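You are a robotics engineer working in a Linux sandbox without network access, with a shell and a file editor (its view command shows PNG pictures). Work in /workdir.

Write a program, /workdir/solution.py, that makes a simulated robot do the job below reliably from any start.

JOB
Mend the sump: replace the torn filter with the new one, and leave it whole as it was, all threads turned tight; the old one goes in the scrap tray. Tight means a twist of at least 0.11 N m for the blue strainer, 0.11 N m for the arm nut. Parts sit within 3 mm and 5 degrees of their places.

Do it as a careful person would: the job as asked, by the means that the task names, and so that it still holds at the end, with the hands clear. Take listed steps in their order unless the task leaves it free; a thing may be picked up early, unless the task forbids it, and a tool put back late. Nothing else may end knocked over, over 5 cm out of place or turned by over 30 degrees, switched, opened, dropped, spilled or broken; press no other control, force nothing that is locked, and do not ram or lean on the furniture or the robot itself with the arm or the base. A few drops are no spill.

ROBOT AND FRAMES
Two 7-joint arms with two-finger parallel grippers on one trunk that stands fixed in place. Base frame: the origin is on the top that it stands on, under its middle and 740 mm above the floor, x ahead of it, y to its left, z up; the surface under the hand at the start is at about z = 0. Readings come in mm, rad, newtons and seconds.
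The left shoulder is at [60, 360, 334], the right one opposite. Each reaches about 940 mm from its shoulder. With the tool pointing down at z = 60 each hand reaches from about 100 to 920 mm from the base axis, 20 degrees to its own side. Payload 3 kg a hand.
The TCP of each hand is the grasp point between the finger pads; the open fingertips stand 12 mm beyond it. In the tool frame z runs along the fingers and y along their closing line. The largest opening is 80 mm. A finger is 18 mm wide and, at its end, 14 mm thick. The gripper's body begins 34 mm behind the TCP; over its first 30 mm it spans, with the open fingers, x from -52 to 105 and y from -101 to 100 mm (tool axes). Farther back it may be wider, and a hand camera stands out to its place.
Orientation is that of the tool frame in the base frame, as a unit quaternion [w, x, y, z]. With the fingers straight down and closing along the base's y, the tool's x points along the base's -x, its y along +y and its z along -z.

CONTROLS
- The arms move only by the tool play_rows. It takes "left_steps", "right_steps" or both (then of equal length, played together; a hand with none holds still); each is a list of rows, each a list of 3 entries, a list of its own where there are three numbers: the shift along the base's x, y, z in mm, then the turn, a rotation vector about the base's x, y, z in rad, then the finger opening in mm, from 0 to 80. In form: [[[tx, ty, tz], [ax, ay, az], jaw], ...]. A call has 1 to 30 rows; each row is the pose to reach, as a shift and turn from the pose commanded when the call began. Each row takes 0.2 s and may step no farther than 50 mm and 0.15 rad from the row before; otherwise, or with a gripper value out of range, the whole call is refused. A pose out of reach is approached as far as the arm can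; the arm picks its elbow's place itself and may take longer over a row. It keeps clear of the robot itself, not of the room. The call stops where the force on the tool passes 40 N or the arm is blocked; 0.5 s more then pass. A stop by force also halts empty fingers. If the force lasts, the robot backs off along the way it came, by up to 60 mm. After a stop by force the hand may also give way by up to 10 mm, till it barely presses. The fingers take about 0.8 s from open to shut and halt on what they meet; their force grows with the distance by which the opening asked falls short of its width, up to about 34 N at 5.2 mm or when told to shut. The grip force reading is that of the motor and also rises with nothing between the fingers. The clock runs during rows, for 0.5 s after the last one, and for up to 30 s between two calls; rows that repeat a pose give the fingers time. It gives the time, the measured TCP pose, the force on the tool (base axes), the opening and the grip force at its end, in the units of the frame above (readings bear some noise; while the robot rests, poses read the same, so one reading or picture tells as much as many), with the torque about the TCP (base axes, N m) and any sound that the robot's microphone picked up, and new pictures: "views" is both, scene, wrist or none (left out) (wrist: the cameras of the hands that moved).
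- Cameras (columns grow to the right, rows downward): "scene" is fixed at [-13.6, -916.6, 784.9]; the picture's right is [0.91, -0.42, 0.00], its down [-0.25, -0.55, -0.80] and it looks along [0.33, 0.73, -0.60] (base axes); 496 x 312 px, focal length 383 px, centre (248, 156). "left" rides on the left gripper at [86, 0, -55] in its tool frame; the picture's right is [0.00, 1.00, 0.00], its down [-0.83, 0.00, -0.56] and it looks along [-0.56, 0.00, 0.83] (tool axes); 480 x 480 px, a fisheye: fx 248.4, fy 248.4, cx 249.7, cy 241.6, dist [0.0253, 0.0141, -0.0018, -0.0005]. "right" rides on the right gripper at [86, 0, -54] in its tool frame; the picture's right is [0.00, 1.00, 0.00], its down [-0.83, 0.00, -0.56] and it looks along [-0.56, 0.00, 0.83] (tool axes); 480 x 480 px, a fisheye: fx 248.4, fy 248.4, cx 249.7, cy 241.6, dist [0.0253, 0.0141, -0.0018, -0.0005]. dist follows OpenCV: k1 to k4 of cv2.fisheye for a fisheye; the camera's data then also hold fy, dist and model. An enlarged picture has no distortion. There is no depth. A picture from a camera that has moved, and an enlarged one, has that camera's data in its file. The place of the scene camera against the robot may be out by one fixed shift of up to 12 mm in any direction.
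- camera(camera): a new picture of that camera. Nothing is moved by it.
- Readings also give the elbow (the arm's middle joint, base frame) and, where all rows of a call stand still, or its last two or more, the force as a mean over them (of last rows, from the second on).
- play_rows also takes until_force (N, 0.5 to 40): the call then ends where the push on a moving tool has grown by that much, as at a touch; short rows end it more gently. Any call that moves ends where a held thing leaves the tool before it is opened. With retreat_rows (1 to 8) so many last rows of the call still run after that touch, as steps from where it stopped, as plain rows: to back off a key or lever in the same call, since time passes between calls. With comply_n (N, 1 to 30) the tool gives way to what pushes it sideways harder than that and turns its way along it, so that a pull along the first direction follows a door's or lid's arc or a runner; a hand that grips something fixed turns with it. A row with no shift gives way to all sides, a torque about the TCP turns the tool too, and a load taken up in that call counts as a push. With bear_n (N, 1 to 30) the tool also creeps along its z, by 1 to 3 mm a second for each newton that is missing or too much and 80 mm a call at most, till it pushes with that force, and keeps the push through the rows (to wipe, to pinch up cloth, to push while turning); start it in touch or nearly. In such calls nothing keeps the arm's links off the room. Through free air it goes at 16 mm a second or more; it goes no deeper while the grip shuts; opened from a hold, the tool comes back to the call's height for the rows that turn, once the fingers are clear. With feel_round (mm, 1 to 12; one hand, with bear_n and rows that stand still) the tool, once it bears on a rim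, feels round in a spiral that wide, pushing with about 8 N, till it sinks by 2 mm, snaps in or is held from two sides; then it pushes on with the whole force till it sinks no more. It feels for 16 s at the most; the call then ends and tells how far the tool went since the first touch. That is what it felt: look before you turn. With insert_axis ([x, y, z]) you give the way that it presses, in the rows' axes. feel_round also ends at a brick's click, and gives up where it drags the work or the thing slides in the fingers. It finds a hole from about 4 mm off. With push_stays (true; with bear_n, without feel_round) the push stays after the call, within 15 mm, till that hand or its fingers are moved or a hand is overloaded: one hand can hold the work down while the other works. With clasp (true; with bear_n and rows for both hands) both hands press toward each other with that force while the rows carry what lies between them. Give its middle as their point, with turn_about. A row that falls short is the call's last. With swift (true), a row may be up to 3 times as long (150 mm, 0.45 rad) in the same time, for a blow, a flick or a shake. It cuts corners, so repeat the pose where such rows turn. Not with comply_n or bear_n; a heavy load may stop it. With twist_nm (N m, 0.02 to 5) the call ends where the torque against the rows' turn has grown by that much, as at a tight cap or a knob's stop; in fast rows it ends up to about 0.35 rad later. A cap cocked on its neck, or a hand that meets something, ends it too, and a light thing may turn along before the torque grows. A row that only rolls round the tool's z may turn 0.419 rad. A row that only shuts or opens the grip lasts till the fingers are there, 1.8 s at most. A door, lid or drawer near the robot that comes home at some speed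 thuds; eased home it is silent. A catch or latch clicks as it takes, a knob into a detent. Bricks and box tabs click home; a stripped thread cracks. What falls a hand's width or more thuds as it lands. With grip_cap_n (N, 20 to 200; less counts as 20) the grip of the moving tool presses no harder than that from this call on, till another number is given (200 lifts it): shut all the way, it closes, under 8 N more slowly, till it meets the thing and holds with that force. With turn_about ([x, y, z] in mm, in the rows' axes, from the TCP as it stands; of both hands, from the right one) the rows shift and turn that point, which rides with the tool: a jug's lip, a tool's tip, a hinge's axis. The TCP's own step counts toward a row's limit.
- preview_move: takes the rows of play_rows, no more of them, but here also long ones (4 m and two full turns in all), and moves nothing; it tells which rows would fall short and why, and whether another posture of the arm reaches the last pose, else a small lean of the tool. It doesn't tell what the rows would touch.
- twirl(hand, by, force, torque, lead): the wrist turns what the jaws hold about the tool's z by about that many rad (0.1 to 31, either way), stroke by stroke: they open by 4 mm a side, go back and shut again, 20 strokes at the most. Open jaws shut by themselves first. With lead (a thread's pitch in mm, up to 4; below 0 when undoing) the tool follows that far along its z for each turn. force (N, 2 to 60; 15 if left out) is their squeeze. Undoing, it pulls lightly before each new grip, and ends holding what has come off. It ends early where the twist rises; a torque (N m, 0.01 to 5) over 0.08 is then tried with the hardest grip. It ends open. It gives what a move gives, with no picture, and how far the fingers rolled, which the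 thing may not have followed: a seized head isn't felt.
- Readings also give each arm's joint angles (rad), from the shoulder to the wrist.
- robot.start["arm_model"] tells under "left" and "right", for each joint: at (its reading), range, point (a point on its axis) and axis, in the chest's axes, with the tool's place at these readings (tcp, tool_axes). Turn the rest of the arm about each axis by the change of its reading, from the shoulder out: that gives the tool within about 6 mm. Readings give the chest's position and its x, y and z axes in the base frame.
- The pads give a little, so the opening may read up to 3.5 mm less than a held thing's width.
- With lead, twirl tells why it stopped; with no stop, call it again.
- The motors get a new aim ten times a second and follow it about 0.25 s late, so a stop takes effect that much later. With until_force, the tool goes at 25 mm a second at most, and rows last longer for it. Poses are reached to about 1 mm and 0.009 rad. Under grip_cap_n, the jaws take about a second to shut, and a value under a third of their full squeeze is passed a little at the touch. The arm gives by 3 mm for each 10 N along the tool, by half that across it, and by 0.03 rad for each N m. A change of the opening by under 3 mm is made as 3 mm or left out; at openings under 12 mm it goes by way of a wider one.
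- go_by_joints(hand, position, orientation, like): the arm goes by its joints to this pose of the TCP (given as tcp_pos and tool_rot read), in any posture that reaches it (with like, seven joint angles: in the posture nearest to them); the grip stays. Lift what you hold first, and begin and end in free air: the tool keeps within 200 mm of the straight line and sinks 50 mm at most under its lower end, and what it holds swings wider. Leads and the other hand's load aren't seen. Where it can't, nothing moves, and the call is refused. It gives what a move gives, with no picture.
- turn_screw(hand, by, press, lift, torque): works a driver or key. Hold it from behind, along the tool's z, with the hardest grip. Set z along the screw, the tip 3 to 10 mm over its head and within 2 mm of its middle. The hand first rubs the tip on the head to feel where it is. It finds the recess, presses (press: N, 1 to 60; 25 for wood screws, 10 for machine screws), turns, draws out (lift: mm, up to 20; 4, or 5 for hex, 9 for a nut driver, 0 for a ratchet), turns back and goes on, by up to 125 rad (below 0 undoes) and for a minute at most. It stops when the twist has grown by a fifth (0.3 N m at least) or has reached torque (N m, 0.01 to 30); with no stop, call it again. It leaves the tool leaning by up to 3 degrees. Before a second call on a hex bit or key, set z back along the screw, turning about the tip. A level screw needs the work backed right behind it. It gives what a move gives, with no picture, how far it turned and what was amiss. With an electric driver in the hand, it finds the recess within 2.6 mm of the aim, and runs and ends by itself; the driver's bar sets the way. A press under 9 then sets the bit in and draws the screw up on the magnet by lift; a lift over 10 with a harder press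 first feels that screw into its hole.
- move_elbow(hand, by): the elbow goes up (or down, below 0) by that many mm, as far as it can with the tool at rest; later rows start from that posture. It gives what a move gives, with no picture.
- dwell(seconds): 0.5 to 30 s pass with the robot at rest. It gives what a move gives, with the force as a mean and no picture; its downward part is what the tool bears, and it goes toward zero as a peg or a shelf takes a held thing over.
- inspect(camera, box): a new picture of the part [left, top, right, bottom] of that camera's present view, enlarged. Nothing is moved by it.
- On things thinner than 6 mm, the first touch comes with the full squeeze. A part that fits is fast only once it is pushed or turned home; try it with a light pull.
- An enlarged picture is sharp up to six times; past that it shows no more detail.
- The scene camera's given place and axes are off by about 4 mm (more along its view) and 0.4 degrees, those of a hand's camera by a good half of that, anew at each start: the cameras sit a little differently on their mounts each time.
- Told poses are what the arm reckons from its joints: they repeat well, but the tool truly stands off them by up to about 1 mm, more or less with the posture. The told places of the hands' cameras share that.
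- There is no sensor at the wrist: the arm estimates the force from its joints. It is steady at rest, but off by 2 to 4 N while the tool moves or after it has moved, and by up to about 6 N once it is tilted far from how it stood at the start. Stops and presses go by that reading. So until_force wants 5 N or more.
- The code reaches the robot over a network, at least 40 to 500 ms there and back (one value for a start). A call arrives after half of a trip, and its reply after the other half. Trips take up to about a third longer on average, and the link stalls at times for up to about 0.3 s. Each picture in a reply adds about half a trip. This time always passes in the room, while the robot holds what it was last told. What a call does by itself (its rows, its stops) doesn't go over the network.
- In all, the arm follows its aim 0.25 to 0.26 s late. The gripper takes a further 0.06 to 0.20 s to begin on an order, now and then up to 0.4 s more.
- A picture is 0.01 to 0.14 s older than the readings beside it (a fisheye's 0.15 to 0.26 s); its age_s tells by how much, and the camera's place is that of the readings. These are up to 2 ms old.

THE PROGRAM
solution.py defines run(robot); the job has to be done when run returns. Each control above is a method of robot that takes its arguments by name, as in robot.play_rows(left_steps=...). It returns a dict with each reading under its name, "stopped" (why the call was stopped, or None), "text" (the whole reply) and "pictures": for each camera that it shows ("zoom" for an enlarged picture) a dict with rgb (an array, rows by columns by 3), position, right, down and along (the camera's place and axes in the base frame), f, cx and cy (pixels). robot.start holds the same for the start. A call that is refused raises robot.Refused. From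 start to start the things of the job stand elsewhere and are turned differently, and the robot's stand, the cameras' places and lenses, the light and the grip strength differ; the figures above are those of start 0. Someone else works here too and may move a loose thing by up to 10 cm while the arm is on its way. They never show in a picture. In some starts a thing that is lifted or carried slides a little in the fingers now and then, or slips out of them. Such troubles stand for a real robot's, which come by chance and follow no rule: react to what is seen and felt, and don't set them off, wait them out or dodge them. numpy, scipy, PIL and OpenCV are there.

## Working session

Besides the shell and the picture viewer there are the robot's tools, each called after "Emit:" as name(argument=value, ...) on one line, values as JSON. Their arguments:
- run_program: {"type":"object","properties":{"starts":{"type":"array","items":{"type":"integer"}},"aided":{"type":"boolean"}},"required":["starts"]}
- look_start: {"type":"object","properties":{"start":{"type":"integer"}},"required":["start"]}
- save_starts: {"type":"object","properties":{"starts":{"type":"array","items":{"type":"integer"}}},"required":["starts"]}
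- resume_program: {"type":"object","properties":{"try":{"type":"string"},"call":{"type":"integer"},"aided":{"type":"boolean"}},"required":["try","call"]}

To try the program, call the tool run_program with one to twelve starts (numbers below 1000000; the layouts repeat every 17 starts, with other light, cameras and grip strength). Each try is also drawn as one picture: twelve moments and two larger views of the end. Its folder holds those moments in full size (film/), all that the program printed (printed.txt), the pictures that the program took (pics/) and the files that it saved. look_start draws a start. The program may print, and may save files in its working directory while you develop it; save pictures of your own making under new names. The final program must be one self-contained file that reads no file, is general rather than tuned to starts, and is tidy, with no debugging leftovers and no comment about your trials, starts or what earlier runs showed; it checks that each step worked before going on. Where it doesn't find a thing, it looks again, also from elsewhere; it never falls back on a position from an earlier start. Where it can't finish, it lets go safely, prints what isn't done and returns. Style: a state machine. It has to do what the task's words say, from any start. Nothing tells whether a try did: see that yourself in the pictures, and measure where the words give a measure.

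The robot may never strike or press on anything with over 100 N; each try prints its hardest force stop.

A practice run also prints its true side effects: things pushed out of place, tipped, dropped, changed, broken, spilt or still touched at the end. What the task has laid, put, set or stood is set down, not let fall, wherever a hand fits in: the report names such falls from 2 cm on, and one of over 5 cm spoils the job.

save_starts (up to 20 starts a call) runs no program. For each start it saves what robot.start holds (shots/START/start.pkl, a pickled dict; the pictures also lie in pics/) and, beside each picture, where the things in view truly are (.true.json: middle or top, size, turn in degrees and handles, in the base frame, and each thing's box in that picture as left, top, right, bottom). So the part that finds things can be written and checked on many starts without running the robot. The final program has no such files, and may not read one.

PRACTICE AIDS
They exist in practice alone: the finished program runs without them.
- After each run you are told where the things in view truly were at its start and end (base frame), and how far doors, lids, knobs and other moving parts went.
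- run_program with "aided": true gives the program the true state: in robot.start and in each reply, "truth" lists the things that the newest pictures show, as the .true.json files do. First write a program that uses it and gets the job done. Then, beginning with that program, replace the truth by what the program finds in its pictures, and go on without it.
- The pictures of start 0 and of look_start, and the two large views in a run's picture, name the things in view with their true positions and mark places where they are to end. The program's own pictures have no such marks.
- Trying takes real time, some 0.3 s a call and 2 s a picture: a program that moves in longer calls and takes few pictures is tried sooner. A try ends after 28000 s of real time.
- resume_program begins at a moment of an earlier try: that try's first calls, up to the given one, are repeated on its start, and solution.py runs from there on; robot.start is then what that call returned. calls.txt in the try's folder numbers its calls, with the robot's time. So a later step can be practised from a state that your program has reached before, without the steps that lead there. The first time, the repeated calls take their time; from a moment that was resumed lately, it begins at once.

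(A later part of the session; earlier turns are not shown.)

```bash
cd /workdir && cat src_v1/f_hands.py
```

```text
# ---------------------------------------------------------------------------------------------
# Skills: finding, taking, screwing and putting
# ---------------------------------------------------------------------------------------------

EASY = 0.45                 # the cost of a stance above which a thing is handed over
STOP_TWIST = 0.35           # N m; the wrist's own friction may pass for this much
MORE_TWIST = 0.15           # N m; what has to come on top of it at a true stop


class Worker:
    def __init__(self, robot):
        self.robot = robot
        self.things = make_things()
        self.sump, self.tray = self.things["sump"], self.things["scrap tray"]
        self.left, self.right = self.arms = [Arm(robot, "left", 30), Arm(robot, "right", -115)]
        self.bench = Bench(self.things, self.arms)
        self.kept_free = []

    # -- getting about

    def travel(self, arm, target, then=None):
        """Take the tool to target or to just above it, from where it must be able to go on to then."""
        if target is not arm.rest:
            for other in self.arms:
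                if other is not arm:
                    self.retire(other)
        for way in self.bench.routes(arm, target)[:4]:
            if arm.in_reach(way + ([] if then is None else arm.path(way[-1], then))):
                return arm.follow(way)
        self.bench.barred.append((arm, target if then is None else then))
        raise Trouble(f"there is no clear way for the {arm.side} hand")

    def retire(self, arm):
        if gap(arm.aim, arm.rest) > 30:
            self.travel(arm, arm.rest)
            arm.raise_elbow()

    def viewpoint(self, arm, point, roll, z):
        """A tool pose over the point, or as near to it as is easy for the arm."""
        bearing, distance = arm.bearing(point)
        point = arm.at_bearing(bearing, np.clip(distance, 350, 660), z)
        return tool_pose(point, arm.easy_yaw(point) + roll)

    def lookouts(self, arm):
        """High poses from which the hand's camera overlooks the table."""
        places = ((0, 360, 0), (-50, 430, -90), (-25, 520, -180), (35, 420, 35), (-65, 520, -65))
        return [tool_pose(arm.at_bearing(arm.mirror * bearing, distance, 380), arm.mirror * yaw)
                for bearing, distance, yaw in places]

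    # -- finding

    def sump_with_parts(self, *without):
        parts = [thing for thing in self.bench.in_sump() if thing not in (self.sump, *without)]
        return joined([(self.sump.shape, np.eye(4))] + [(part.shape, part.in_sump()) for part in parts])

    def note_sump(self, where):
        self.sump.pose = where
        for thing in self.things.values():
            if thing.seated:
                thing.pose = where @ thing.in_sump()

    def study(self, view, wanted):
        """Note the bare table in the view, and those of the wanted things that it shows."""
        self.bench.note_table(view)
        for thing in wanted:
            if thing.pose is not None:
                continue
            others = self.bench.placed()
            if thing is self.sump:
                whole = Thing("whole sump", self.sump_with_parts(), "any")
                where = search(view, whole, others, view.eye, 600, [np.eye(4)])
                if where is not None:
                    self.note_sump(where)
            else:
                thing.pose = search(view, thing, others, view.eye, 600, [np.eye(4)])

    def look_round(self, wanted):
        """Look from one place after another till the wanted things are found."""
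        for arm in self.arms[::-1]:
            for lookout in self.lookouts(arm):
                if all(thing.pose is not None for thing in wanted):
                    return
                self.travel(arm, lookout)
                self.study(arm.look(), wanted)
        for thing in wanted:
            if thing.pose is None:
                raise Trouble(f"the {thing.name} is nowhere to be seen")

    def fit_sump(self, views, start, mount=None):
        spray_arm = self.things["spray arm"]
        fixed = [thing for thing in self.bench.in_sump() if thing is not spray_arm]
        return fit_edges(views, self.sump_with_parts(spray_arm), start, self.bench.placed(*fixed),
                         mount=mount)

    def calibrate(self, arm, wanted):
        """Look at the sump from all round, to learn its pose and how the camera sits."""
        views = []
        for roll in (90, 30, -30, -90):
            self.travel(arm, self.viewpoint(arm, self.sump.pose[:3, 3], roll * arm.mirror, 230))
            views.append(arm.look())
        where, share, mount = self.fit_sump(views, self.sump.pose, arm.mount)
        if share < 0.4:
            raise Trouble("the sump doesn't look as it should")
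        arm.sump, arm.mount = where, mount
        self.note_sump(where)
        for view in views:
            self.study(view, wanted)

    def sight(self, arm, thing):
        """Find a loose thing anew from where the hand is; it may have been moved."""
        view, others = arm.look(), self.bench.placed(thing)
        self.bench.note_table(view)
        where, share, _ = fit_edges([view], thing.shape, thing.pose, others)
        if share < 0.5 or outline_score(view, thing, where, view.hidden_by(others)) < 0.6:
            where = search(view, thing, others, thing.pose[:3, 3], 160, [np.eye(4)])
        thing.pose = where
        if where is None:
            self.look_round([thing])

    # -- taking

    def stances(self, thing, where, in_sump):
        """For each arm and each way of holding the thing, the best stance at where."""
        heights = self.bench.heights(thing, *(self.bench.in_sump() if in_sump else ()))
        return [self.bench.stance(arm, thing, grip, where, heights, in_sump)
                for arm in self.arms for grip in thing.grips()]

    def plan(self, thing, goal, in_sump):
        """The stance in which to take the thing, and the one for its goal if it must change hands."""
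        takes = self.stances(thing, thing.pose, thing.seated)
        gives = takes if goal is None else self.stances(thing, goal, in_sump)
        take, give = min(zip(takes, gives), key=lambda pair: pair[0].cost + pair[1].cost)
        best_take, best_give = (min(options, key=lambda s: s.cost) for options in (takes, gives))
        if math.isinf(best_take.cost + best_give.cost):
            raise Trouble(f"no hand can get at the {thing.name} or its place")
        if take.cost + give.cost > best_take.cost + best_give.cost + EASY:
            return best_take, best_give
        return take, None

    def approach(self, thing, goal, in_sump):
        """Bring an open hand over the thing. Returns the plan for it."""
        for _ in range(4):
            if thing.pose is None:
                self.look_round([thing])
            take, give = self.plan(thing, goal, in_sump)
            arm, planned = take.arm, thing.pose
            arm.jaw = min(thing.width + 20, 80)
            if thing.seated:
                take.tool = arm.sump @ inverse(self.sump.pose) @ take.tool
                self.travel(arm, lifted(take.tool, 45), take.tool)
                return take, give
            for height in (110, 40):
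                self.travel(arm, lifted(take.tool, height), take.tool)
                self.sight(arm, thing)
                if gap(thing.pose, planned) > 15 or gap(arm.aim, take.tool) > 15:
                    break
            else:
                take.tool = self.moved_with(thing, planned) @ take.tool
                return take, give
        raise Trouble(f"the {thing.name} doesn't stay where it was seen")

    def moved_with(self, thing, before):
        """The motion that took the thing from before to its pose; a round thing's spin is left out."""
        if thing.round:
            return pose(thing.pose[:3, 3] - before[:3, 3])
        return thing.pose @ inverse(before)

    def grasp(self, thing, take):
        """Come down round the thing and shut the fingers on it."""
        arm, z = take.arm, take.tool[2, 3]
        above = min(apply(thing.pose, thing.shape.corners)[:, 2].max() + 18 - z, arm.aim[2, 3] - z)
        arm.settle(lifted(take.tool, above))
        if arm.feel(z) and arm.tool[2, 3] > z + 2.5:
            raise Trouble(f"the fingers met something on their way down to the {thing.name}")
        if not arm.shut(thing.width):
            raise Trouble(f"the fingers didn't get hold of the {thing.name}")
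        arm.held, arm.grip = thing, take.grip

    def lift_out(self, arm):
        """Draw the held thing straight up, clear of what it stood in."""
        thing = arm.held
        rise = self.sump.height + 8 - thing.pose[2, 3] if thing.seated else 12
        thing.pose, thing.seated = None, False
        if arm.feel(arm.aim[2, 3] + max(min(rise, thing.entry + 40), 12), force=20, step=5):
            raise Trouble(f"the {thing.name} doesn't come free")

    def fetch(self, thing, goal=None, in_sump=False):
        """Get the thing into a hand that can take it to goal; returns that arm."""
        for arm in self.arms:
            if arm.held is thing:
                return arm
        for _ in range(3):
            take, give = self.approach(thing, goal, in_sump)
            arm = take.arm
            self.grasp(thing, take)
            if thing.seated and thing.pitch:
                self.unscrew(arm)
            self.lift_out(arm)
            if give is None:
                return arm
            self.set_down(arm, self.bench.spot(thing, [take, give], arm.aim[:3, 3]))
        raise Trouble(f"the {thing.name} can't be handed over")

    # -- threads

    def stroke_yaws(self, arm, thing):
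        """The tool's yaws between which it can turn the thing in the sump."""
        if thing.grip_yaws:
            return [yaw_of(arm.sump) + yaw for yaw in thing.grip_yaws]
        easy = arm.easy_yaw(apply(arm.sump, thing.seat[:3, 3]))
        return easy - 90, easy + 90

    def stroke_to(self, arm, end):
        """The turn in degrees from the tool's yaw to the first (0) or last (1) yaw of a stroke."""
        yaws = self.stroke_yaws(arm, arm.held)
        return yaws[end] - np.mean(yaws) - wrapped(yaw_of(arm.aim) - np.mean(yaws))

    def new_grip(self, arm, end):
        """Let go of a threaded part, turn to one end of the stroke and take it again."""
        thing, turn = arm.held, self.stroke_to(arm, end)
        thing.seated = True
        self.note_sump(self.sump.pose)
        arm.open(thing.width + 12)
        arm.spin(turn)
        arm.move(tool_pose(apply(arm.sump @ thing.in_sump(), thing.hold), yaw_of(arm.aim)))
        if not arm.shut(thing.width):
            raise Trouble(f"the fingers didn't get hold of the {thing.name} again")
        arm.held, arm.grip = thing, thing.grips()[0]

    def on_thread(self, arm):
        """Whether the held part withstands a light pull; if not, it ends a little lifted."""
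        start = arm.aim
        if not arm.feel(start[2, 3] + 8, force=9, step=2):
            return False
        arm.move(start)
        return True

    def unscrew(self, arm):
        """Turn the held part back stroke by stroke, till it comes free."""
        thing = arm.held
        for _ in range(8 + 3 * round(thing.thread / thing.pitch)):
            stroke = self.stroke_to(arm, 1)
            arm.spin(stroke)
            thing.undone = min(thing.undone + thing.pitch * stroke / 360, thing.thread)
            if not self.on_thread(arm):
                return
            self.new_grip(arm, 0)
        raise Trouble(f"the {thing.name} doesn't come off its thread")

    def screw_in(self, arm):
        """Turn the held part down its thread till it stops, or the full grip slips on it."""
        thing, left = arm.held, arm.held.undone
        axis = apply(arm.sump, thing.seat[:3, 3])
        for _ in range(10 + 3 * round(thing.thread / thing.pitch)):
            stroke = self.stroke_to(arm, 0)
            stopped = arm.screw(stroke, axis, thing.pitch, STOP_TWIST)
            left += thing.pitch * (stroke - self.stroke_to(arm, 0)) / 360
            thing.undone = max(left, 0.0)
            if not thing.seated and not self.on_thread(arm):
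                raise Trouble(f"the {thing.name} didn't take its thread")
            room = self.stroke_to(arm, 0) < -15
            if stopped and left < thing.pitch and room and arm.screw(-15, axis, 0, MORE_TWIST):
                break
            if left < -1.5 * thing.pitch:
                break
            self.new_grip(arm, 1)
        else:
            raise Trouble(f"the {thing.name} jams on its thread")
        thing.undone = 0.0

    # -- putting

    def check_grip(self, arm):
        """See how the held thing sits in the fingers; it may have slid."""
        view, thing = arm.look(), arm.held
        start = arm.tool @ arm.grip
        where, share, _ = fit_edges([view], thing.shape, start, (), IN_THE_GRIP, arm.tool,
                                    reaches=(14, 10, 8, 6, 4, 3, 2.5))
        if np.linalg.norm(turn_of(where @ inverse(start))) < 0.045:
            shift = apply(where, thing.middle) - apply(start, thing.middle)
            sunk = abs(shift[2]) > 1.8
            where, share, _ = fit_edges([view], thing.shape, pose(shift * [1, 1, sunk]) @ start, (),
                                        SHIFT_IN_THE_GRIP if sunk else LEVEL_IN_THE_GRIP, arm.tool,
                                        reaches=(4, 3, 2.5))
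        if share > 0.45:
            grip = inverse(arm.tool) @ where
            grip[1, 3] -= apply(grip, thing.hold)[1]
            arm.grip = grip
        return view

    def let_go(self, arm):
        """Open the fingers and draw them up clear of the thing."""
        thing = arm.held
        thing.pose = arm.tool @ arm.grip
        arm.open(min(thing.width + 14, 80))
        if arm.feel(arm.aim[2, 3] + 30, force=10, step=5):
            raise Trouble(f"the fingers caught on the {thing.name}")

    def set_down(self, arm, where):
        """Stand the held thing on the table or in the tray."""
        thing = arm.held
        tool = self.bench.stance(arm, thing, arm.grip, where, self.bench.heights()).tool
        if tool is None:
            raise Trouble(f"the {arm.side} hand can't get the {thing.name} to its place")
        self.travel(arm, tool, tool)
        self.check_grip(arm)
        z = tool[2, 3]
        if not arm.feel(z - 8) or arm.tool[2, 3] > z + 6:
            raise Trouble(f"the {thing.name} didn't come to stand")
        self.let_go(arm)
        thing.pose = flat(*thing.pose[:2, 3], where[2, 3], yaw_of(thing.pose))

    def insert(self, arm):
        """Lower the held part into its seat, or on to the start of its thread."""
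        thing = arm.held
        yaw = 0
        if thing.pitch:
            yaw = self.stroke_yaws(arm, thing)[1] - yaw_of(arm.sump)
        elif thing.round:
            yaw = thing.grip_yaws[0]
        place = lifted(arm.sump @ thing.seat @ flat(0, 0, 0, yaw), thing.thread)
        self.travel(arm, place @ inverse(arm.grip))
        self.check_grip(arm)
        tool = place @ inverse(arm.grip)
        z, entry = tool[2, 3], thing.entry - thing.thread
        arm.move(lifted(tool, arm.aim[2, 3] - z))
        if not arm.feel(z + entry + 4):
            arm.settle(lifted(tool, entry + 4))
            arm.feel(z - 6)
        if arm.tool[2, 3] > z + 2.5:
            arm.play([arm.aim] * 5, bear_n=8, feel_round=4)
            arm.feel(z - 6)
        if abs(arm.tool[2, 3] - z) > 2.5:
            raise Trouble(f"the {thing.name} doesn't go into its seat")
        thing.undone = thing.thread
```

```bash
cd /workdir && cat src_v1/g_job.py src_v1/z_dev.py dv.py ev_start.py lg.sh t2.py
```

```text
# ---------------------------------------------------------------------------------------------
# The job
# ---------------------------------------------------------------------------------------------

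class State(Enum):
    SURVEY = "find the sump, the new filter and the tray"
    NUT_OFF = "take the arm nut off"
    ARM_OFF = "take the spray arm off"
    STRAINER_OUT = "take the strainer out"
    SCREEN_OUT = "take the screen out"
    SCRAP = "put the torn filter in the scrap tray"
    FILTER_IN = "put the new filter in"
    SCREEN_IN = "put the screen back"
    STRAINER_IN = "screw the strainer in tight"
    ARM_ON = "put the spray arm back"
    NUT_ON = "screw the arm nut on tight"
    CHECK = "check the work"
    DONE = "done"


class Job(Worker):
    def survey(self):
        wanted = [self.sump, self.tray, self.things["filter"]]
        for arm in self.arms[::-1]:
            self.study(View(self.robot.start["pictures"][arm.side], arm.tool, arm.opening, arm.mount),
                       wanted)
        self.look_round([self.sump])
        for arm in self.arms[::-1]:
            self.travel(arm, self.lookouts(arm)[0 if arm is self.right else 1])
            self.study(arm.look(), wanted)
            self.calibrate(arm, wanted)
        self.look_round(wanted)
        thing = self.things["filter"]
        both = [Stance(arm, thing.grips()[0]) for arm in self.arms]
        self.kept_free = [self.bench.spot(thing, both, self.sump.pose[:3, 3])[:3, 3]]

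    def remove(self, name):
        thing = self.things[name]
        arm = self.fetch(thing)
        self.set_down(arm, self.bench.spot(thing, [Stance(arm, arm.grip)], arm.aim[:3, 3],
                                           self.kept_free))

    def scrap(self):
        thing = self.things["torn filter"]
        arm = self.fetch(thing, lifted(self.tray.pose, 4))
        self.set_down(arm, lifted(self.tray.pose, 4))

    def fit(self, name):
        thing = self.things[name]
        arm = self.fetch(thing, self.sump.pose @ thing.seat, in_sump=True)
        self.insert(arm)
        if thing.pitch:
            self.screw_in(arm)
        self.let_go(arm)
        thing.seated = True
        self.note_sump(self.sump.pose)
        self.travel(arm, arm.aim)
        arm.look()

    def recover(self):
        for arm in self.arms:
            if arm.held and arm.held.seated:
                self.let_go(arm)
            if arm.aim[2, 3] < 200:
                if not arm.held:
                    arm.open(min(max(arm.opening + 10, 50), 80))
                arm.feel(arm.aim[2, 3] + 40, force=15, step=5)

    def check(self):
        for arm in self.arms:
            self.retire(arm)

    def step(self, state):
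        """Do the work of this state; returns the next one."""
        work = {State.SURVEY: self.survey,
                State.NUT_OFF: lambda: self.remove("arm nut"),
                State.ARM_OFF: lambda: self.remove("spray arm"),
                State.STRAINER_OUT: lambda: self.remove("blue strainer"),
                State.SCREEN_OUT: lambda: self.remove("steel screen"),
                State.SCRAP: self.scrap,
                State.FILTER_IN: lambda: self.fit("filter"),
                State.SCREEN_IN: lambda: self.fit("steel screen"),
                State.STRAINER_IN: lambda: self.fit("blue strainer"),
                State.ARM_ON: lambda: self.fit("spray arm"),
                State.NUT_ON: lambda: self.fit("arm nut"),
                State.CHECK: self.check}
        work[state]()
        states = list(State)
        return states[states.index(state) + 1]


def work_through(job, state):
    troubles = 0
    while state is not State.DONE:
        try:
            state, troubles = job.step(state), 0
        except Dropped:
            raise
        except Trouble as trouble:
            print(trouble)
            troubles += 1
            if troubles > 3:
                raise
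            job.recover()


def run(robot):
    work_through(Job(robot), State.SURVEY)


# ======================= dev layer (not part of the final program) =======================
import pickle, os, traceback, time, sys
DEV = dict(n=0, clock=0.0, job=None, state=None, truth=None, log=None)
def dlog(*a):
    DEV['log'].write(f"[{DEV['n']:3d} {DEV['clock']:6.1f}] " + ' '.join(str(x) for x in a) + '\n'); DEV['log'].flush()
def dpose(T):
    if T is None: return 'None'
    return '(%.1f %.1f %.1f y%.1f l%.1f)' % (*T[:3, 3], yaw_of(T), min(lean_of(T), 180 - lean_of(T)))
class Proxy:
    def __init__(s, r): s.r = r; s.start = r.start; s.Refused = r.Refused
    def __getattr__(s, name):
        f = getattr(s.r, name)
        def call(**kw):
            DEV['n'] += 1
            try: rep = f(**kw)
            except Exception as e:
                dlog(name, 'REFUSED', e); raise
            DEV['clock'] = rep.get('clock', DEV['clock'])
            if 'truth' in rep and rep.get('pictures'): DEV['truth'] = rep['truth']
            h = 'left' if 'left_steps' in kw or kw.get('hand') == 'left' else 'right'
            extra = [x[:230] for x in rep['text'].split('\n') if not x.startswith(('left_', 'right_', 'clock', 'chest', 'stops so', 'head pan')) and 'joints allow' not in x]
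            if h + '_tcp_pos' in rep and name != 'camera':
                q = rep[h + '_tool_rot']; T = pose(rep[h + '_tcp_pos'], Rotation.from_quat([*q[1:], q[0]]).as_rotvec())
                opts = {k: v for k, v in kw.items() if not k.endswith('_steps')}
                dlog('   ', sys._getframe(2).f_code.co_name, h[0], len(kw.get(h + '_steps', [])), opts or '', dpose(T), 'F', rep.get(h + '_mean force', rep[h + '_force']), 'Tz', rep[h + '_wrist_torque'][2], 'o', rep[h + '_opening'], 'J', [round(x, 1) for x in rep[h + '_joint angles']], extra or '')
            elif name != 'camera' and 'every row is in reach' not in rep['text']: dlog('   ', name, extra)
            return rep
        return call
def dtruth():
    t = DEV['truth']
    return {x['name']: x for x in (t['things'] if isinstance(t, dict) else t or []) if 'centre' in x}
_look = Arm.look
def look(self):
    v = _look(self); job = DEV['job']; who = sys._getframe(1).f_code.co_name
    pickle.dump(dict(picture=v.picture, tool=v.tool, opening=v.opening, mount=self.mount, side=self.side, truth=dtruth(), state=DEV['state'], who=who,
                     poses={k: t.pose for k, t in job.things.items()}, seated=[k for k, t in job.things.items() if t.seated], held=self.held and self.held.name, grip=self.grip, sump=self.sump),
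                open(f"v{DEV['n']:03d}.pkl", 'wb'))
    tr = dtruth(); held = self.held and self.held.name
    dlog('  look', who, *([held, 'believed', dpose(self.tool @ self.grip), 'true', tr[held]['centre'], tr[held]['yaw'], tr[held].get('tilt'), tr[held].get('foot_top_z')] if held in tr else []))
    return v
Arm.look = look
def traced(cls, name):
    f = getattr(cls, name)
    def show(x):
        if isinstance(x, Thing): return x.name + ':' + dpose(x.pose)
        if isinstance(x, Arm): return x.side
        if isinstance(x, Stance): return f'<{x.arm.side} {dpose(x.tool)} {x.cost:.2f}>'
        if isinstance(x, np.ndarray): return dpose(x) if x.shape == (4, 4) else str(np.round(x, 1))
        if isinstance(x, (list, tuple)): return '[' + ', '.join(show(y) for y in x) + ']'
        if isinstance(x, float): return '%.2f' % x
        return '.' if isinstance(x, (View, Shape)) else str(x)
    def g(self, *a, **k):
        t0 = time.process_time(); r = f(self, *a, **k)
        tr = dtruth(); names = [x.name for x in a if isinstance(x, Thing) and x.name in tr] if name.startswith(('sight', 'find')) else []
        dlog(' ', name, show(a), '->', show(r), '%.1fs' % (time.process_time() - t0), *[('true', tr[n]['centre'], tr[n]['yaw'], tr[n].get('tilt')) for n in names])
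        return r
    setattr(cls, name, g)
for _c, _names in ((Worker, 'plan sight study fit_sump fetch set_down insert check_grip unscrew screw_in'), (Bench, 'spot')):
    for _n in _names.split():
        if hasattr(_c, _n): traced(_c, _n)
def dsave(job, state):
    d = dict(state=state.name, n=DEV['n'], things={k: (t.pose, t.seated, t.seat, t.undone) for k, t in job.things.items()}, bare=job.bench.bare,
             job={k: v for k, v in job.__dict__.items() if k in ('kept_free',)},
             arms=[{k: (v.name if isinstance(v, Thing) else v) for k, v in a.__dict__.items() if k != 'robot'} for a in job.arms])
    pickle.dump(d, open(f"state{DEV['n']:03d}.pkl", 'wb'))
_step = Job.step
def step(self, state):
    DEV['state'] = state.name; dsave(self, state); dlog('STATE', state.name)
    return _step(self, state)
Job.step = step
def run(robot):
    DEV['log'] = open('log.txt', 'w')
    robot = Proxy(robot)
    if RESUME and 'arm_model' not in robot.start:
        robot.start = dict(robot.start, arm_model=pickle.load(open('/workdir/shots/0/start.pkl', 'rb'))['arm_model'])
    job = DEV['job'] = Job(robot); state = State.SURVEY
    if RESUME:
        d = pickle.load(open(RESUME, 'rb')); state = State[d['state']]; DEV['n'] = d['n']; job.bench.bare = d['bare']; job.__dict__.update(d['job'])
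        for k, x in d['things'].items(): job.things[k].pose, job.things[k].seated, job.things[k].seat, job.things[k].undone = x
        for a, x in zip(job.arms, d['arms']):
            a.__dict__.update(x); a.held = job.things.get(a.held)
    globals()['print'] = lambda *a, **k: (dlog('PRINT', *a), __import__('builtins').print(f"@{DEV['n']} {DEV['state']}:", *a, **k))
    try:
        if HOOK: exec(open(HOOK).read(), dict(globals(), job=job, state=state, robot=robot))
        else: work_through(job, state)
    except Exception:
        dlog(traceback.format_exc()); print(DEV['n'], traceback.format_exc().strip().split('\n')[-1][:200])
        for a in job.arms:
            if a.held and a.opening < 10:
                nm = a.held.name; a.held = None; a.jaw = 80; at = a.tool; robot.dwell(seconds=2); a.move(lifted(a.aim, max(0, 260 - a.aim[2, 3]))); a.look(); t = dtruth().get(nm, {})
                print('DROP', nm, 'at', dpose(at), 'now', t.get('centre'), t.get('yaw'), t.get('tilt'))
import pickle,glob,json,sys,time
for f in ['a_geom','b_parts','c_vision']: exec(open(f'/workdir/src/{f}.py').read())
from mont import mont
def toolpose(l,h):
    q=l[h+'_tool_rot'];T=np.eye(4);T[:3,:3]=Rotation.from_quat([*q[1:],q[0]]).as_matrix();T[:3,3]=l[h+'_tcp_pos'];return T
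def oldview(f,h):
    d=pickle.load(open(f,'rb'));return View(d,toolpose(d['last'],h),d['last'][h+'_opening'],np.eye(4))
def startview(s,h):
    d=pickle.load(open(f'shots/{s}/start.pkl','rb'));return View(d['pictures'][h],toolpose(d,h),80,np.eye(4))
def colvis(v):
    C=dict(green=(0,160,0),red=(0,0,255),blue=(255,0,0),brown=(0,140,255),grey=(200,200,200))
    o=sum(v.colours[k][...,None]*np.array(c) for k,c in C.items())
    return (o*(0.4+0.6*v.usable[...,None])).astype(np.uint8)
def overlay(v,items,others=(),k=2,crop=None):
    im=cv2.resize(v.picture['rgb'][:,:,::-1],None,fx=k,fy=k,interpolation=cv2.INTER_CUBIC)
    im=np.clip(im*(150/np.percentile(im,80)),0,255).astype(np.uint8)
    allp=[]
    for sh,w in items:
        p,px,n=shown_edges(v,sh,w,[o for o in list(items)+list(others) if o[0] is not sh])
        allp+=list(px)
        for u in (px+.5)*k-.5: cv2.circle(im,tuple(np.round(u*8).astype(int)),6,(0,255,255),-1,cv2.LINE_AA,3)
    if crop and len(allp):
        c=(np.mean([np.min(allp,0),np.max(allp,0)],0)*k).astype(int);x,y=np.clip(c-crop//2,0,480*k-crop);im=im[y:y+crop,x:x+crop]
    return im
def load(f):
    if not f.endswith('.pkl'):
        r,n=f.split(':'); f=glob.glob(f'/workdir/runs/{int(r):03d}_*/v{int(n):03d}.pkl')[0]
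    d=pickle.load(open(f,'rb')); v=View(d['picture'],d['tool'],d['opening'],d['mount']); v.d=d; v.file=f
    return v
def truepose(v,name,things):
    t=v.d['truth'].get(name)
    if t is None: return None
    th=things[name]
    return flat(t['centre'][0],t['centre'][1],t['foot_top_z'][0],t['yaw']+(0 if name=='scrap tray' else 90))
def zoom(v,items,others=(),k=5,size=620,centre=None,mark=True):
    allp=[]
    for sh,w in items:
        p,px,n=shown_edges(v,sh,w,[o for o in list(items)+list(others) if o[0] is not sh]); allp+=list(px)
    c=np.mean([np.min(allp,0),np.max(allp,0)],0) if centre is None else np.array(centre,float)
    M=np.array([[k,0,size/2-k*c[0]],[0,k,size/2-k*c[1]]],float)
    im=cv2.warpAffine(v.picture['rgb'][:,:,::-1],M,(size,size),flags=cv2.INTER_CUBIC)
    im=(np.clip(im/max(np.percentile(im,97),1),0,1)**0.75*255).astype(np.uint8)
    if mark:
        for u in np.array(allp)@M[:,:2].T+M[:,2]: cv2.circle(im,tuple(np.round(u*8).astype(int)),8,(0,255,255),-1,cv2.LINE_AA,3)
    return im
from dv import *
T=make_things()
import os
sh=joined([(T['sump'].shape,np.eye(4))]+[(t.shape,t.seat) for t in T.values() if t.seated])
whole=Thing('whole sump',sh,'any')
def ev(v,tag,truth):
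    oth=[]; out=[]
    for th,nm in ((whole,'steel screen'),(T['scrap tray'],'scrap tray'),(T['filter'],'filter')):
        r=search(v,th,oth,v.hidden_by(oth),v.eye,600,th.rests[:1])
        if r:
            q,w=r[0]; t=truth.get(nm); e=np.linalg.norm(w[:2,3]-t['centre'][:2]) if t else -1
            bad=e>15 or e<0 or (th is whole and abs(yaw_of(w))>5)
            out.append(f"{nm[-6:]} {q:.2f} e{e:.0f}{' BAD' if bad else ''}"+(f" 2nd {r[1][0]:.2f}" if th is whole and len(r)>1 else ''))
            oth.append((th.shape,w))
    print(tag,' | '.join(out))
for s in sys.argv[1:]:
    tr={}
    for h in ('left','right','scene'):
        j=json.load(open(glob.glob(f'shots/{s}/pics/*{h}.true.json')[0])); j=j['things'] if isinstance(j,dict) else j
        tr.update({x['name']:x for x in j if 'centre' in x})
    for h in ('right','left'): ev(startview(s,h),f'{s}{h[0]}',tr)
#!/bin/bash
# lg.sh run from to [width]
awk -v a=$2 -v b=$3 '{n=substr($0,2,index($0,"]")-2); split(n,p," "); if ($0 ~ /^\[/) cur=p[1]+0; if (cur>=a && cur<=b) print}' /workdir/runs/$1*/log.txt | sed -e "s/the commanded pose now lies on the row's line, as far along as the tool got//; s/the force on the tool changed by as much as was asked/FORCE/; s/stopped in row/row/; s/ (left hand)//; s/ (right hand)//; s/'until_force'/uf/; s/, /,/g; s/   */ /g" | cut -c1-${4:-190}
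from dv import *
ims=[]
for f in sys.argv[1:]:
    v=load(f); print(f,v.d['side'],v.d['held'],{k:(x['centre'],x['yaw'],x.get('tilt')) for k,x in v.d['truth'].items() if k not in('sump leaflet','scrap tray')})
    im=v.picture['rgb'][:,:,::-1]; im=(np.clip(im/np.percentile(im,98),0,1)**.8*255).astype(np.uint8)
    ims.append(cv2.resize(im,(520,520)))
while len(ims)%3 and len(ims)>3: ims.append(ims[0]*0)
cv2.imwrite('/tmp/m.png',np.vstack([np.hstack(ims[i:i+3]) for i in range(0,len(ims),3)]))
```

```bash
cd /workdir && nproc && free -g | head -2 && (for s in "23 40 41 42 43" "44 45 46 47 48" "49 50 51 52 53" "54 55 56 57 58"; do python3 ev_start.py $s > /tmp/ev_$(echo $s | cut -d' ' -f1).txt 2>&1 & done; wait; cat /tmp/ev_23.txt /tmp/ev_44.txt /tmp/ev_49.txt /tmp/ev_54.txt)
```

```text
2
               total        used        free      shared  buff/cache   available
Mem:               3           0           3           0           0           3
23r screen 1.76 e2 BAD 2nd 1.75 | p tray 1.68 e2 | filter 1.93 e2
23l screen 1.62 e7 | p tray 1.51 e9
40r screen 1.75 e2 2nd 1.68 | p tray 1.57 e1 | filter 1.90 e2
40l p tray 1.62 e5
41r screen 1.72 e4 2nd 1.34 | p tray 1.41 e4
41l screen 1.61 e3 | p tray 1.55 e2
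42r screen 1.77 e5 2nd 1.56 | p tray 1.52 e1 | filter 1.79 e5
42l screen 1.63 e3 | p tray 1.64 e2 | filter 1.92 e3
43r screen 1.66 e6 2nd 1.45 | p tray 1.32 e5 | filter 1.67 e4
43l screen 1.64 e2 | p tray 1.53 e1 | filter 1.77 e6
44r screen 1.64 e2 2nd 1.31 | p tray 1.34 e4 | filter 1.79 e2
44l screen 1.43 e1 | p tray 1.55 e4 | filter 1.81 e1
45r screen 1.73 e3 2nd 1.50 | p tray 1.46 e2
45l screen 1.54 e3 | p tray 1.41 e7
46r p tray 1.62 e3
46l 
47r screen 1.53 e6 | p tray 1.34 e4 | filter 1.58 e6
47l screen 1.63 e2 2nd 1.31
48r screen 1.59 e5 2nd 1.49 | p tray 1.62 e14 | filter 1.66 e6
48l screen 1.48 e5
49r screen 1.62 e2 2nd 1.31 | p tray 1.49 e3 | filter 1.66 e3
49l 
50r screen 1.70 e1 2nd 1.45 | p tray 1.41 e2
50l screen 1.73 e5 | p tray 1.59 e9
51r screen 1.72 e3 2nd 1.63 | p tray 1.53 e6 | filter 1.79 e2
51l 
52r screen 1.73 e3 2nd 1.55 | p tray 1.41 e6 | filter 1.86 e2
52l screen 1.58 e4 2nd 1.38 | p tray 1.34 e14
53r screen 1.59 e2 2nd 1.29 | p tray 1.34 e5 | filter 1.60 e4
53l 
54r screen 1.67 e4 2nd 1.43 | p tray 1.46 e12 | filter 1.61 e2
54l screen 1.69 e1 | p tray 1.65 e2 | filter 1.88 e1
55r filter 1.76 e4
55l p tray 1.61 e5
56r screen 1.79 e5 2nd 1.55 | p tray 1.51 e4 | filter 1.77 e5
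56l screen 1.71 e1 2nd 1.33 | filter 1.87 e1
57r screen 1.69 e4 2nd 1.56 | p tray 1.40 e3 | filter 1.74 e3
57l screen 1.67 e4 2nd 1.40 | p tray 1.56 e8
58r screen 1.73 e1 2nd 1.41 | p tray 1.40 e0
58l screen 1.64 e7 | p tray 1.48 e12
```

View /workdir/start0/pics/000_scene.png

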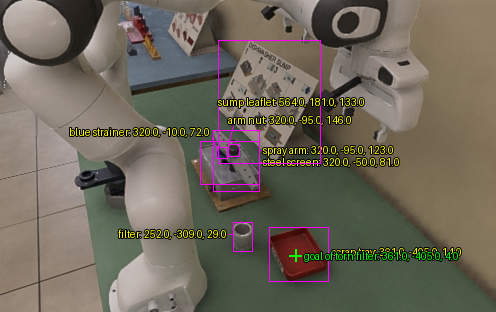

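View /workdir/start0/pics/000_right.png

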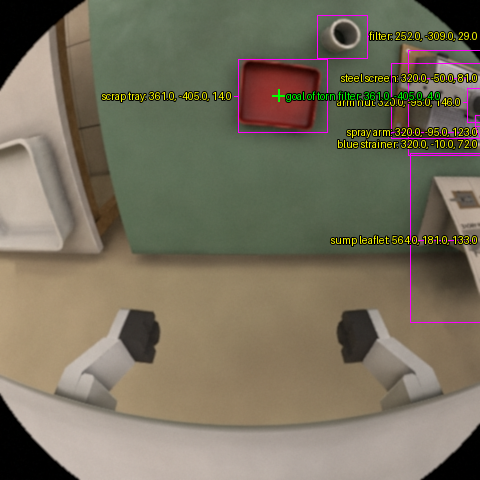

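```bash
cd /workdir && grep -h -B1 -A3 "left the tool\|Dropped:" runs/0{18,20}_*/log.txt | sed 's/ J \[[^]]*\]//' | cut -c1-330 | head -40; cat ev_align.py
```

```text
[183  302.0]   check_grip [left] -> . 0.0s
[184  303.9]     feel l 22 {'until_force': 7.0} (360.0 119.4 96.7 y-83.4 l0.4) F [0.1, 1.4, 0.7] Tz 0.01 o 0.0 ['stopped in row 7 (left hand): the held thing left the tool; the commanded pose is now the measured one']
[184  303.9] Traceback (most recent call last):
  File "solution.py", line 1423, in run
    else: work_through(job, state)
--
    raise Dropped(f"the {self.held.name} left the {self.side} hand")
<run_path>.Dropped: the blue strainer left the left hand

[185  303.9]   look run blue strainer believed (359.8 118.0 50.8 y-83.4 l0.4) true [199.0, 126.0, 27.0] -129.0 6 [-1.0, 55.0]
[186  303.9]   look run
--
[350  592.8]   fetch [spray arm:None, (370.3 -195.7 112.0 y-0.1 l0.0)] -> left 0.2s
[352  594.5]     follow l 17  (279.9 80.0 102.6 y-14.8 l0.4) F [0.7, 0.3, 0.2] Tz -0.02 o 0.0 ['stopped in row 3 (left hand): the held thing left the tool; the commanded pose is now the measured one']
[352  594.5] Traceback (most recent call last):
  File "solution.py", line 1463, in run
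    else: work_through(job, state)
--
    raise Dropped(f"the {self.held.name} left the {self.side} hand")
<run_path>.Dropped: the spray arm left the left hand

[352  594.5] PRINT 352 <run_path>.Dropped: the spray arm left the left hand
[353  597.2]     <module> r 0 {'seconds': 2} (-116.6 -740.8 450.0 y-114.7 l0.1) F [-1.11, -0.12, 0.09] Tz -0.1 o 63.5 
[354  599.0]     follow l 6  (279.4 79.8 259.9 y-14.9 l0.3) F [1.0, -0.9, 1.2] Tz -0.07 o 80.0 
[355  599.0]   look run
--
[182  284.4]     shut r 2  (320.5 -252.0 87.9 y90.4 l12.1) F [-0.15, -1.39, 0.72] Tz -0.05 o 49.7 
[183  286.2]     feel r 18 {'until_force': 20} (319.8 -252.2 119.3 y90.4 l12.0) F [-1.3, -1.4, -1.5] Tz -0.13 o 39.6 ['stopped in row 7 (right hand): the held thing left the tool; the commanded pose is now the measured one']
[183  286.2] Traceback (most recent call last):
  File "solution.py", line 1463, in run
    else: work_through(job, state)
--
    raise Dropped(f"the {self.held.name} left the {self.side} hand")
<run_path>.Dropped: the steel screen left the right hand

[183  286.2] PRINT 183 <run_path>.Dropped: the steel screen left the right hand
from dv import *
T=make_things()
R={}; ims=[]
for f in sorted(glob.glob('runs/01[5-8]*/v*.pkl')+glob.glob('runs/02*/v*.pkl')):
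    d=pickle.load(open(f,'rb'))
    if d['who']!='check_grip' or not d['state'].endswith(('_IN','_ON')): continue
    th=T[d['held']]; start=d['tool']@d['grip']
    if gap(start,d['sump']@th.seat)>8: continue
    t=d['truth'][th.name]
    if t.get('tilt',0)>3: continue
    v=load(f)
    S=np.round(d['sump'][:2,3]/10)*10
    where, share, _ = fit_edges([v], th.shape, start, (), IN_THE_GRIP, v.tool, reaches=(14, 10, 8, 6, 4, 3, 2.5))
    shift = apply(where, th.middle) - apply(start, th.middle); sunk=abs(shift[2])>1.8
    w2,s2,_=fit_edges([v], th.shape, pose(shift * [1, 1, sunk]) @ start, (), np.array([5,5,5 if sunk else 1e-3,1e-5,1e-5,1e-5]), v.tool, reaches=(4, 3, 2.5))
    w3,s2,_=fit_edges([v], th.shape, pose(shift) @ start, (), np.array([5,5,5,1e-5,1e-5,1e-5]), v.tool, reaches=(4, 3, 2.5))
    seated=[k for k in d['seated'] if k!='spray arm']
    sh=joined([(T['sump'].shape,np.eye(4))]+[(T[k].shape,T[k].seat) for k in seated])
    oth=[(th.shape,w2)]+([(T['spray arm'].shape,d['sump']@T['spray arm'].seat)] if 'spray arm' in d['seated'] else [])
    s,ss,_=fit_edges([v],sh,d['sump'],oth,reaches=(4,3,2.5))
    s3,ss,_=fit_edges([v],sh,d['sump'],oth,np.array([5,5,2,1e-5,1e-5,.02]),reaches=(4,3,2.5))
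    s4,ss,_=fit_edges([v],sh,d['sump'],oth,np.array([5,5,2,.005,.005,.02]),reaches=(4,3,2.5))
    tru=np.r_[np.array(t['centre'][:2])-S-th.seat[:2,3],0]
    inv=inverse(v.tool)[:2,:2]
    e=lambda w,s:inv@((apply(w,th.middle)-(s@lifted(th.seat,th.entry))[:3,3])-tru)[:2]
    R.setdefault(th.name,[]).append(np.r_[[e(w,q)[0] for w in (start,where,w2,w3) for q in (s,s3,s4)]])
    if th.name=='spray arm': ims.append(zoom(v,[(th.shape,where)],k=3,size=520,centre=v.project(apply(where,th.middle))))
np.set_printoptions(linewidth=200,suppress=True)
print('nominal | free | level | shift   x   sump flat, z, tilt')
for k,r in R.items():
    r=np.array(r); print(k,len(r)); print(' mean',np.round(r.mean(0),1)); print(' std ',np.round(r.std(0),1)); print(' max ',np.round(abs(r).max(0),1))
cv2.imwrite('/tmp/m.png',np.hstack(ims[:3]))
```

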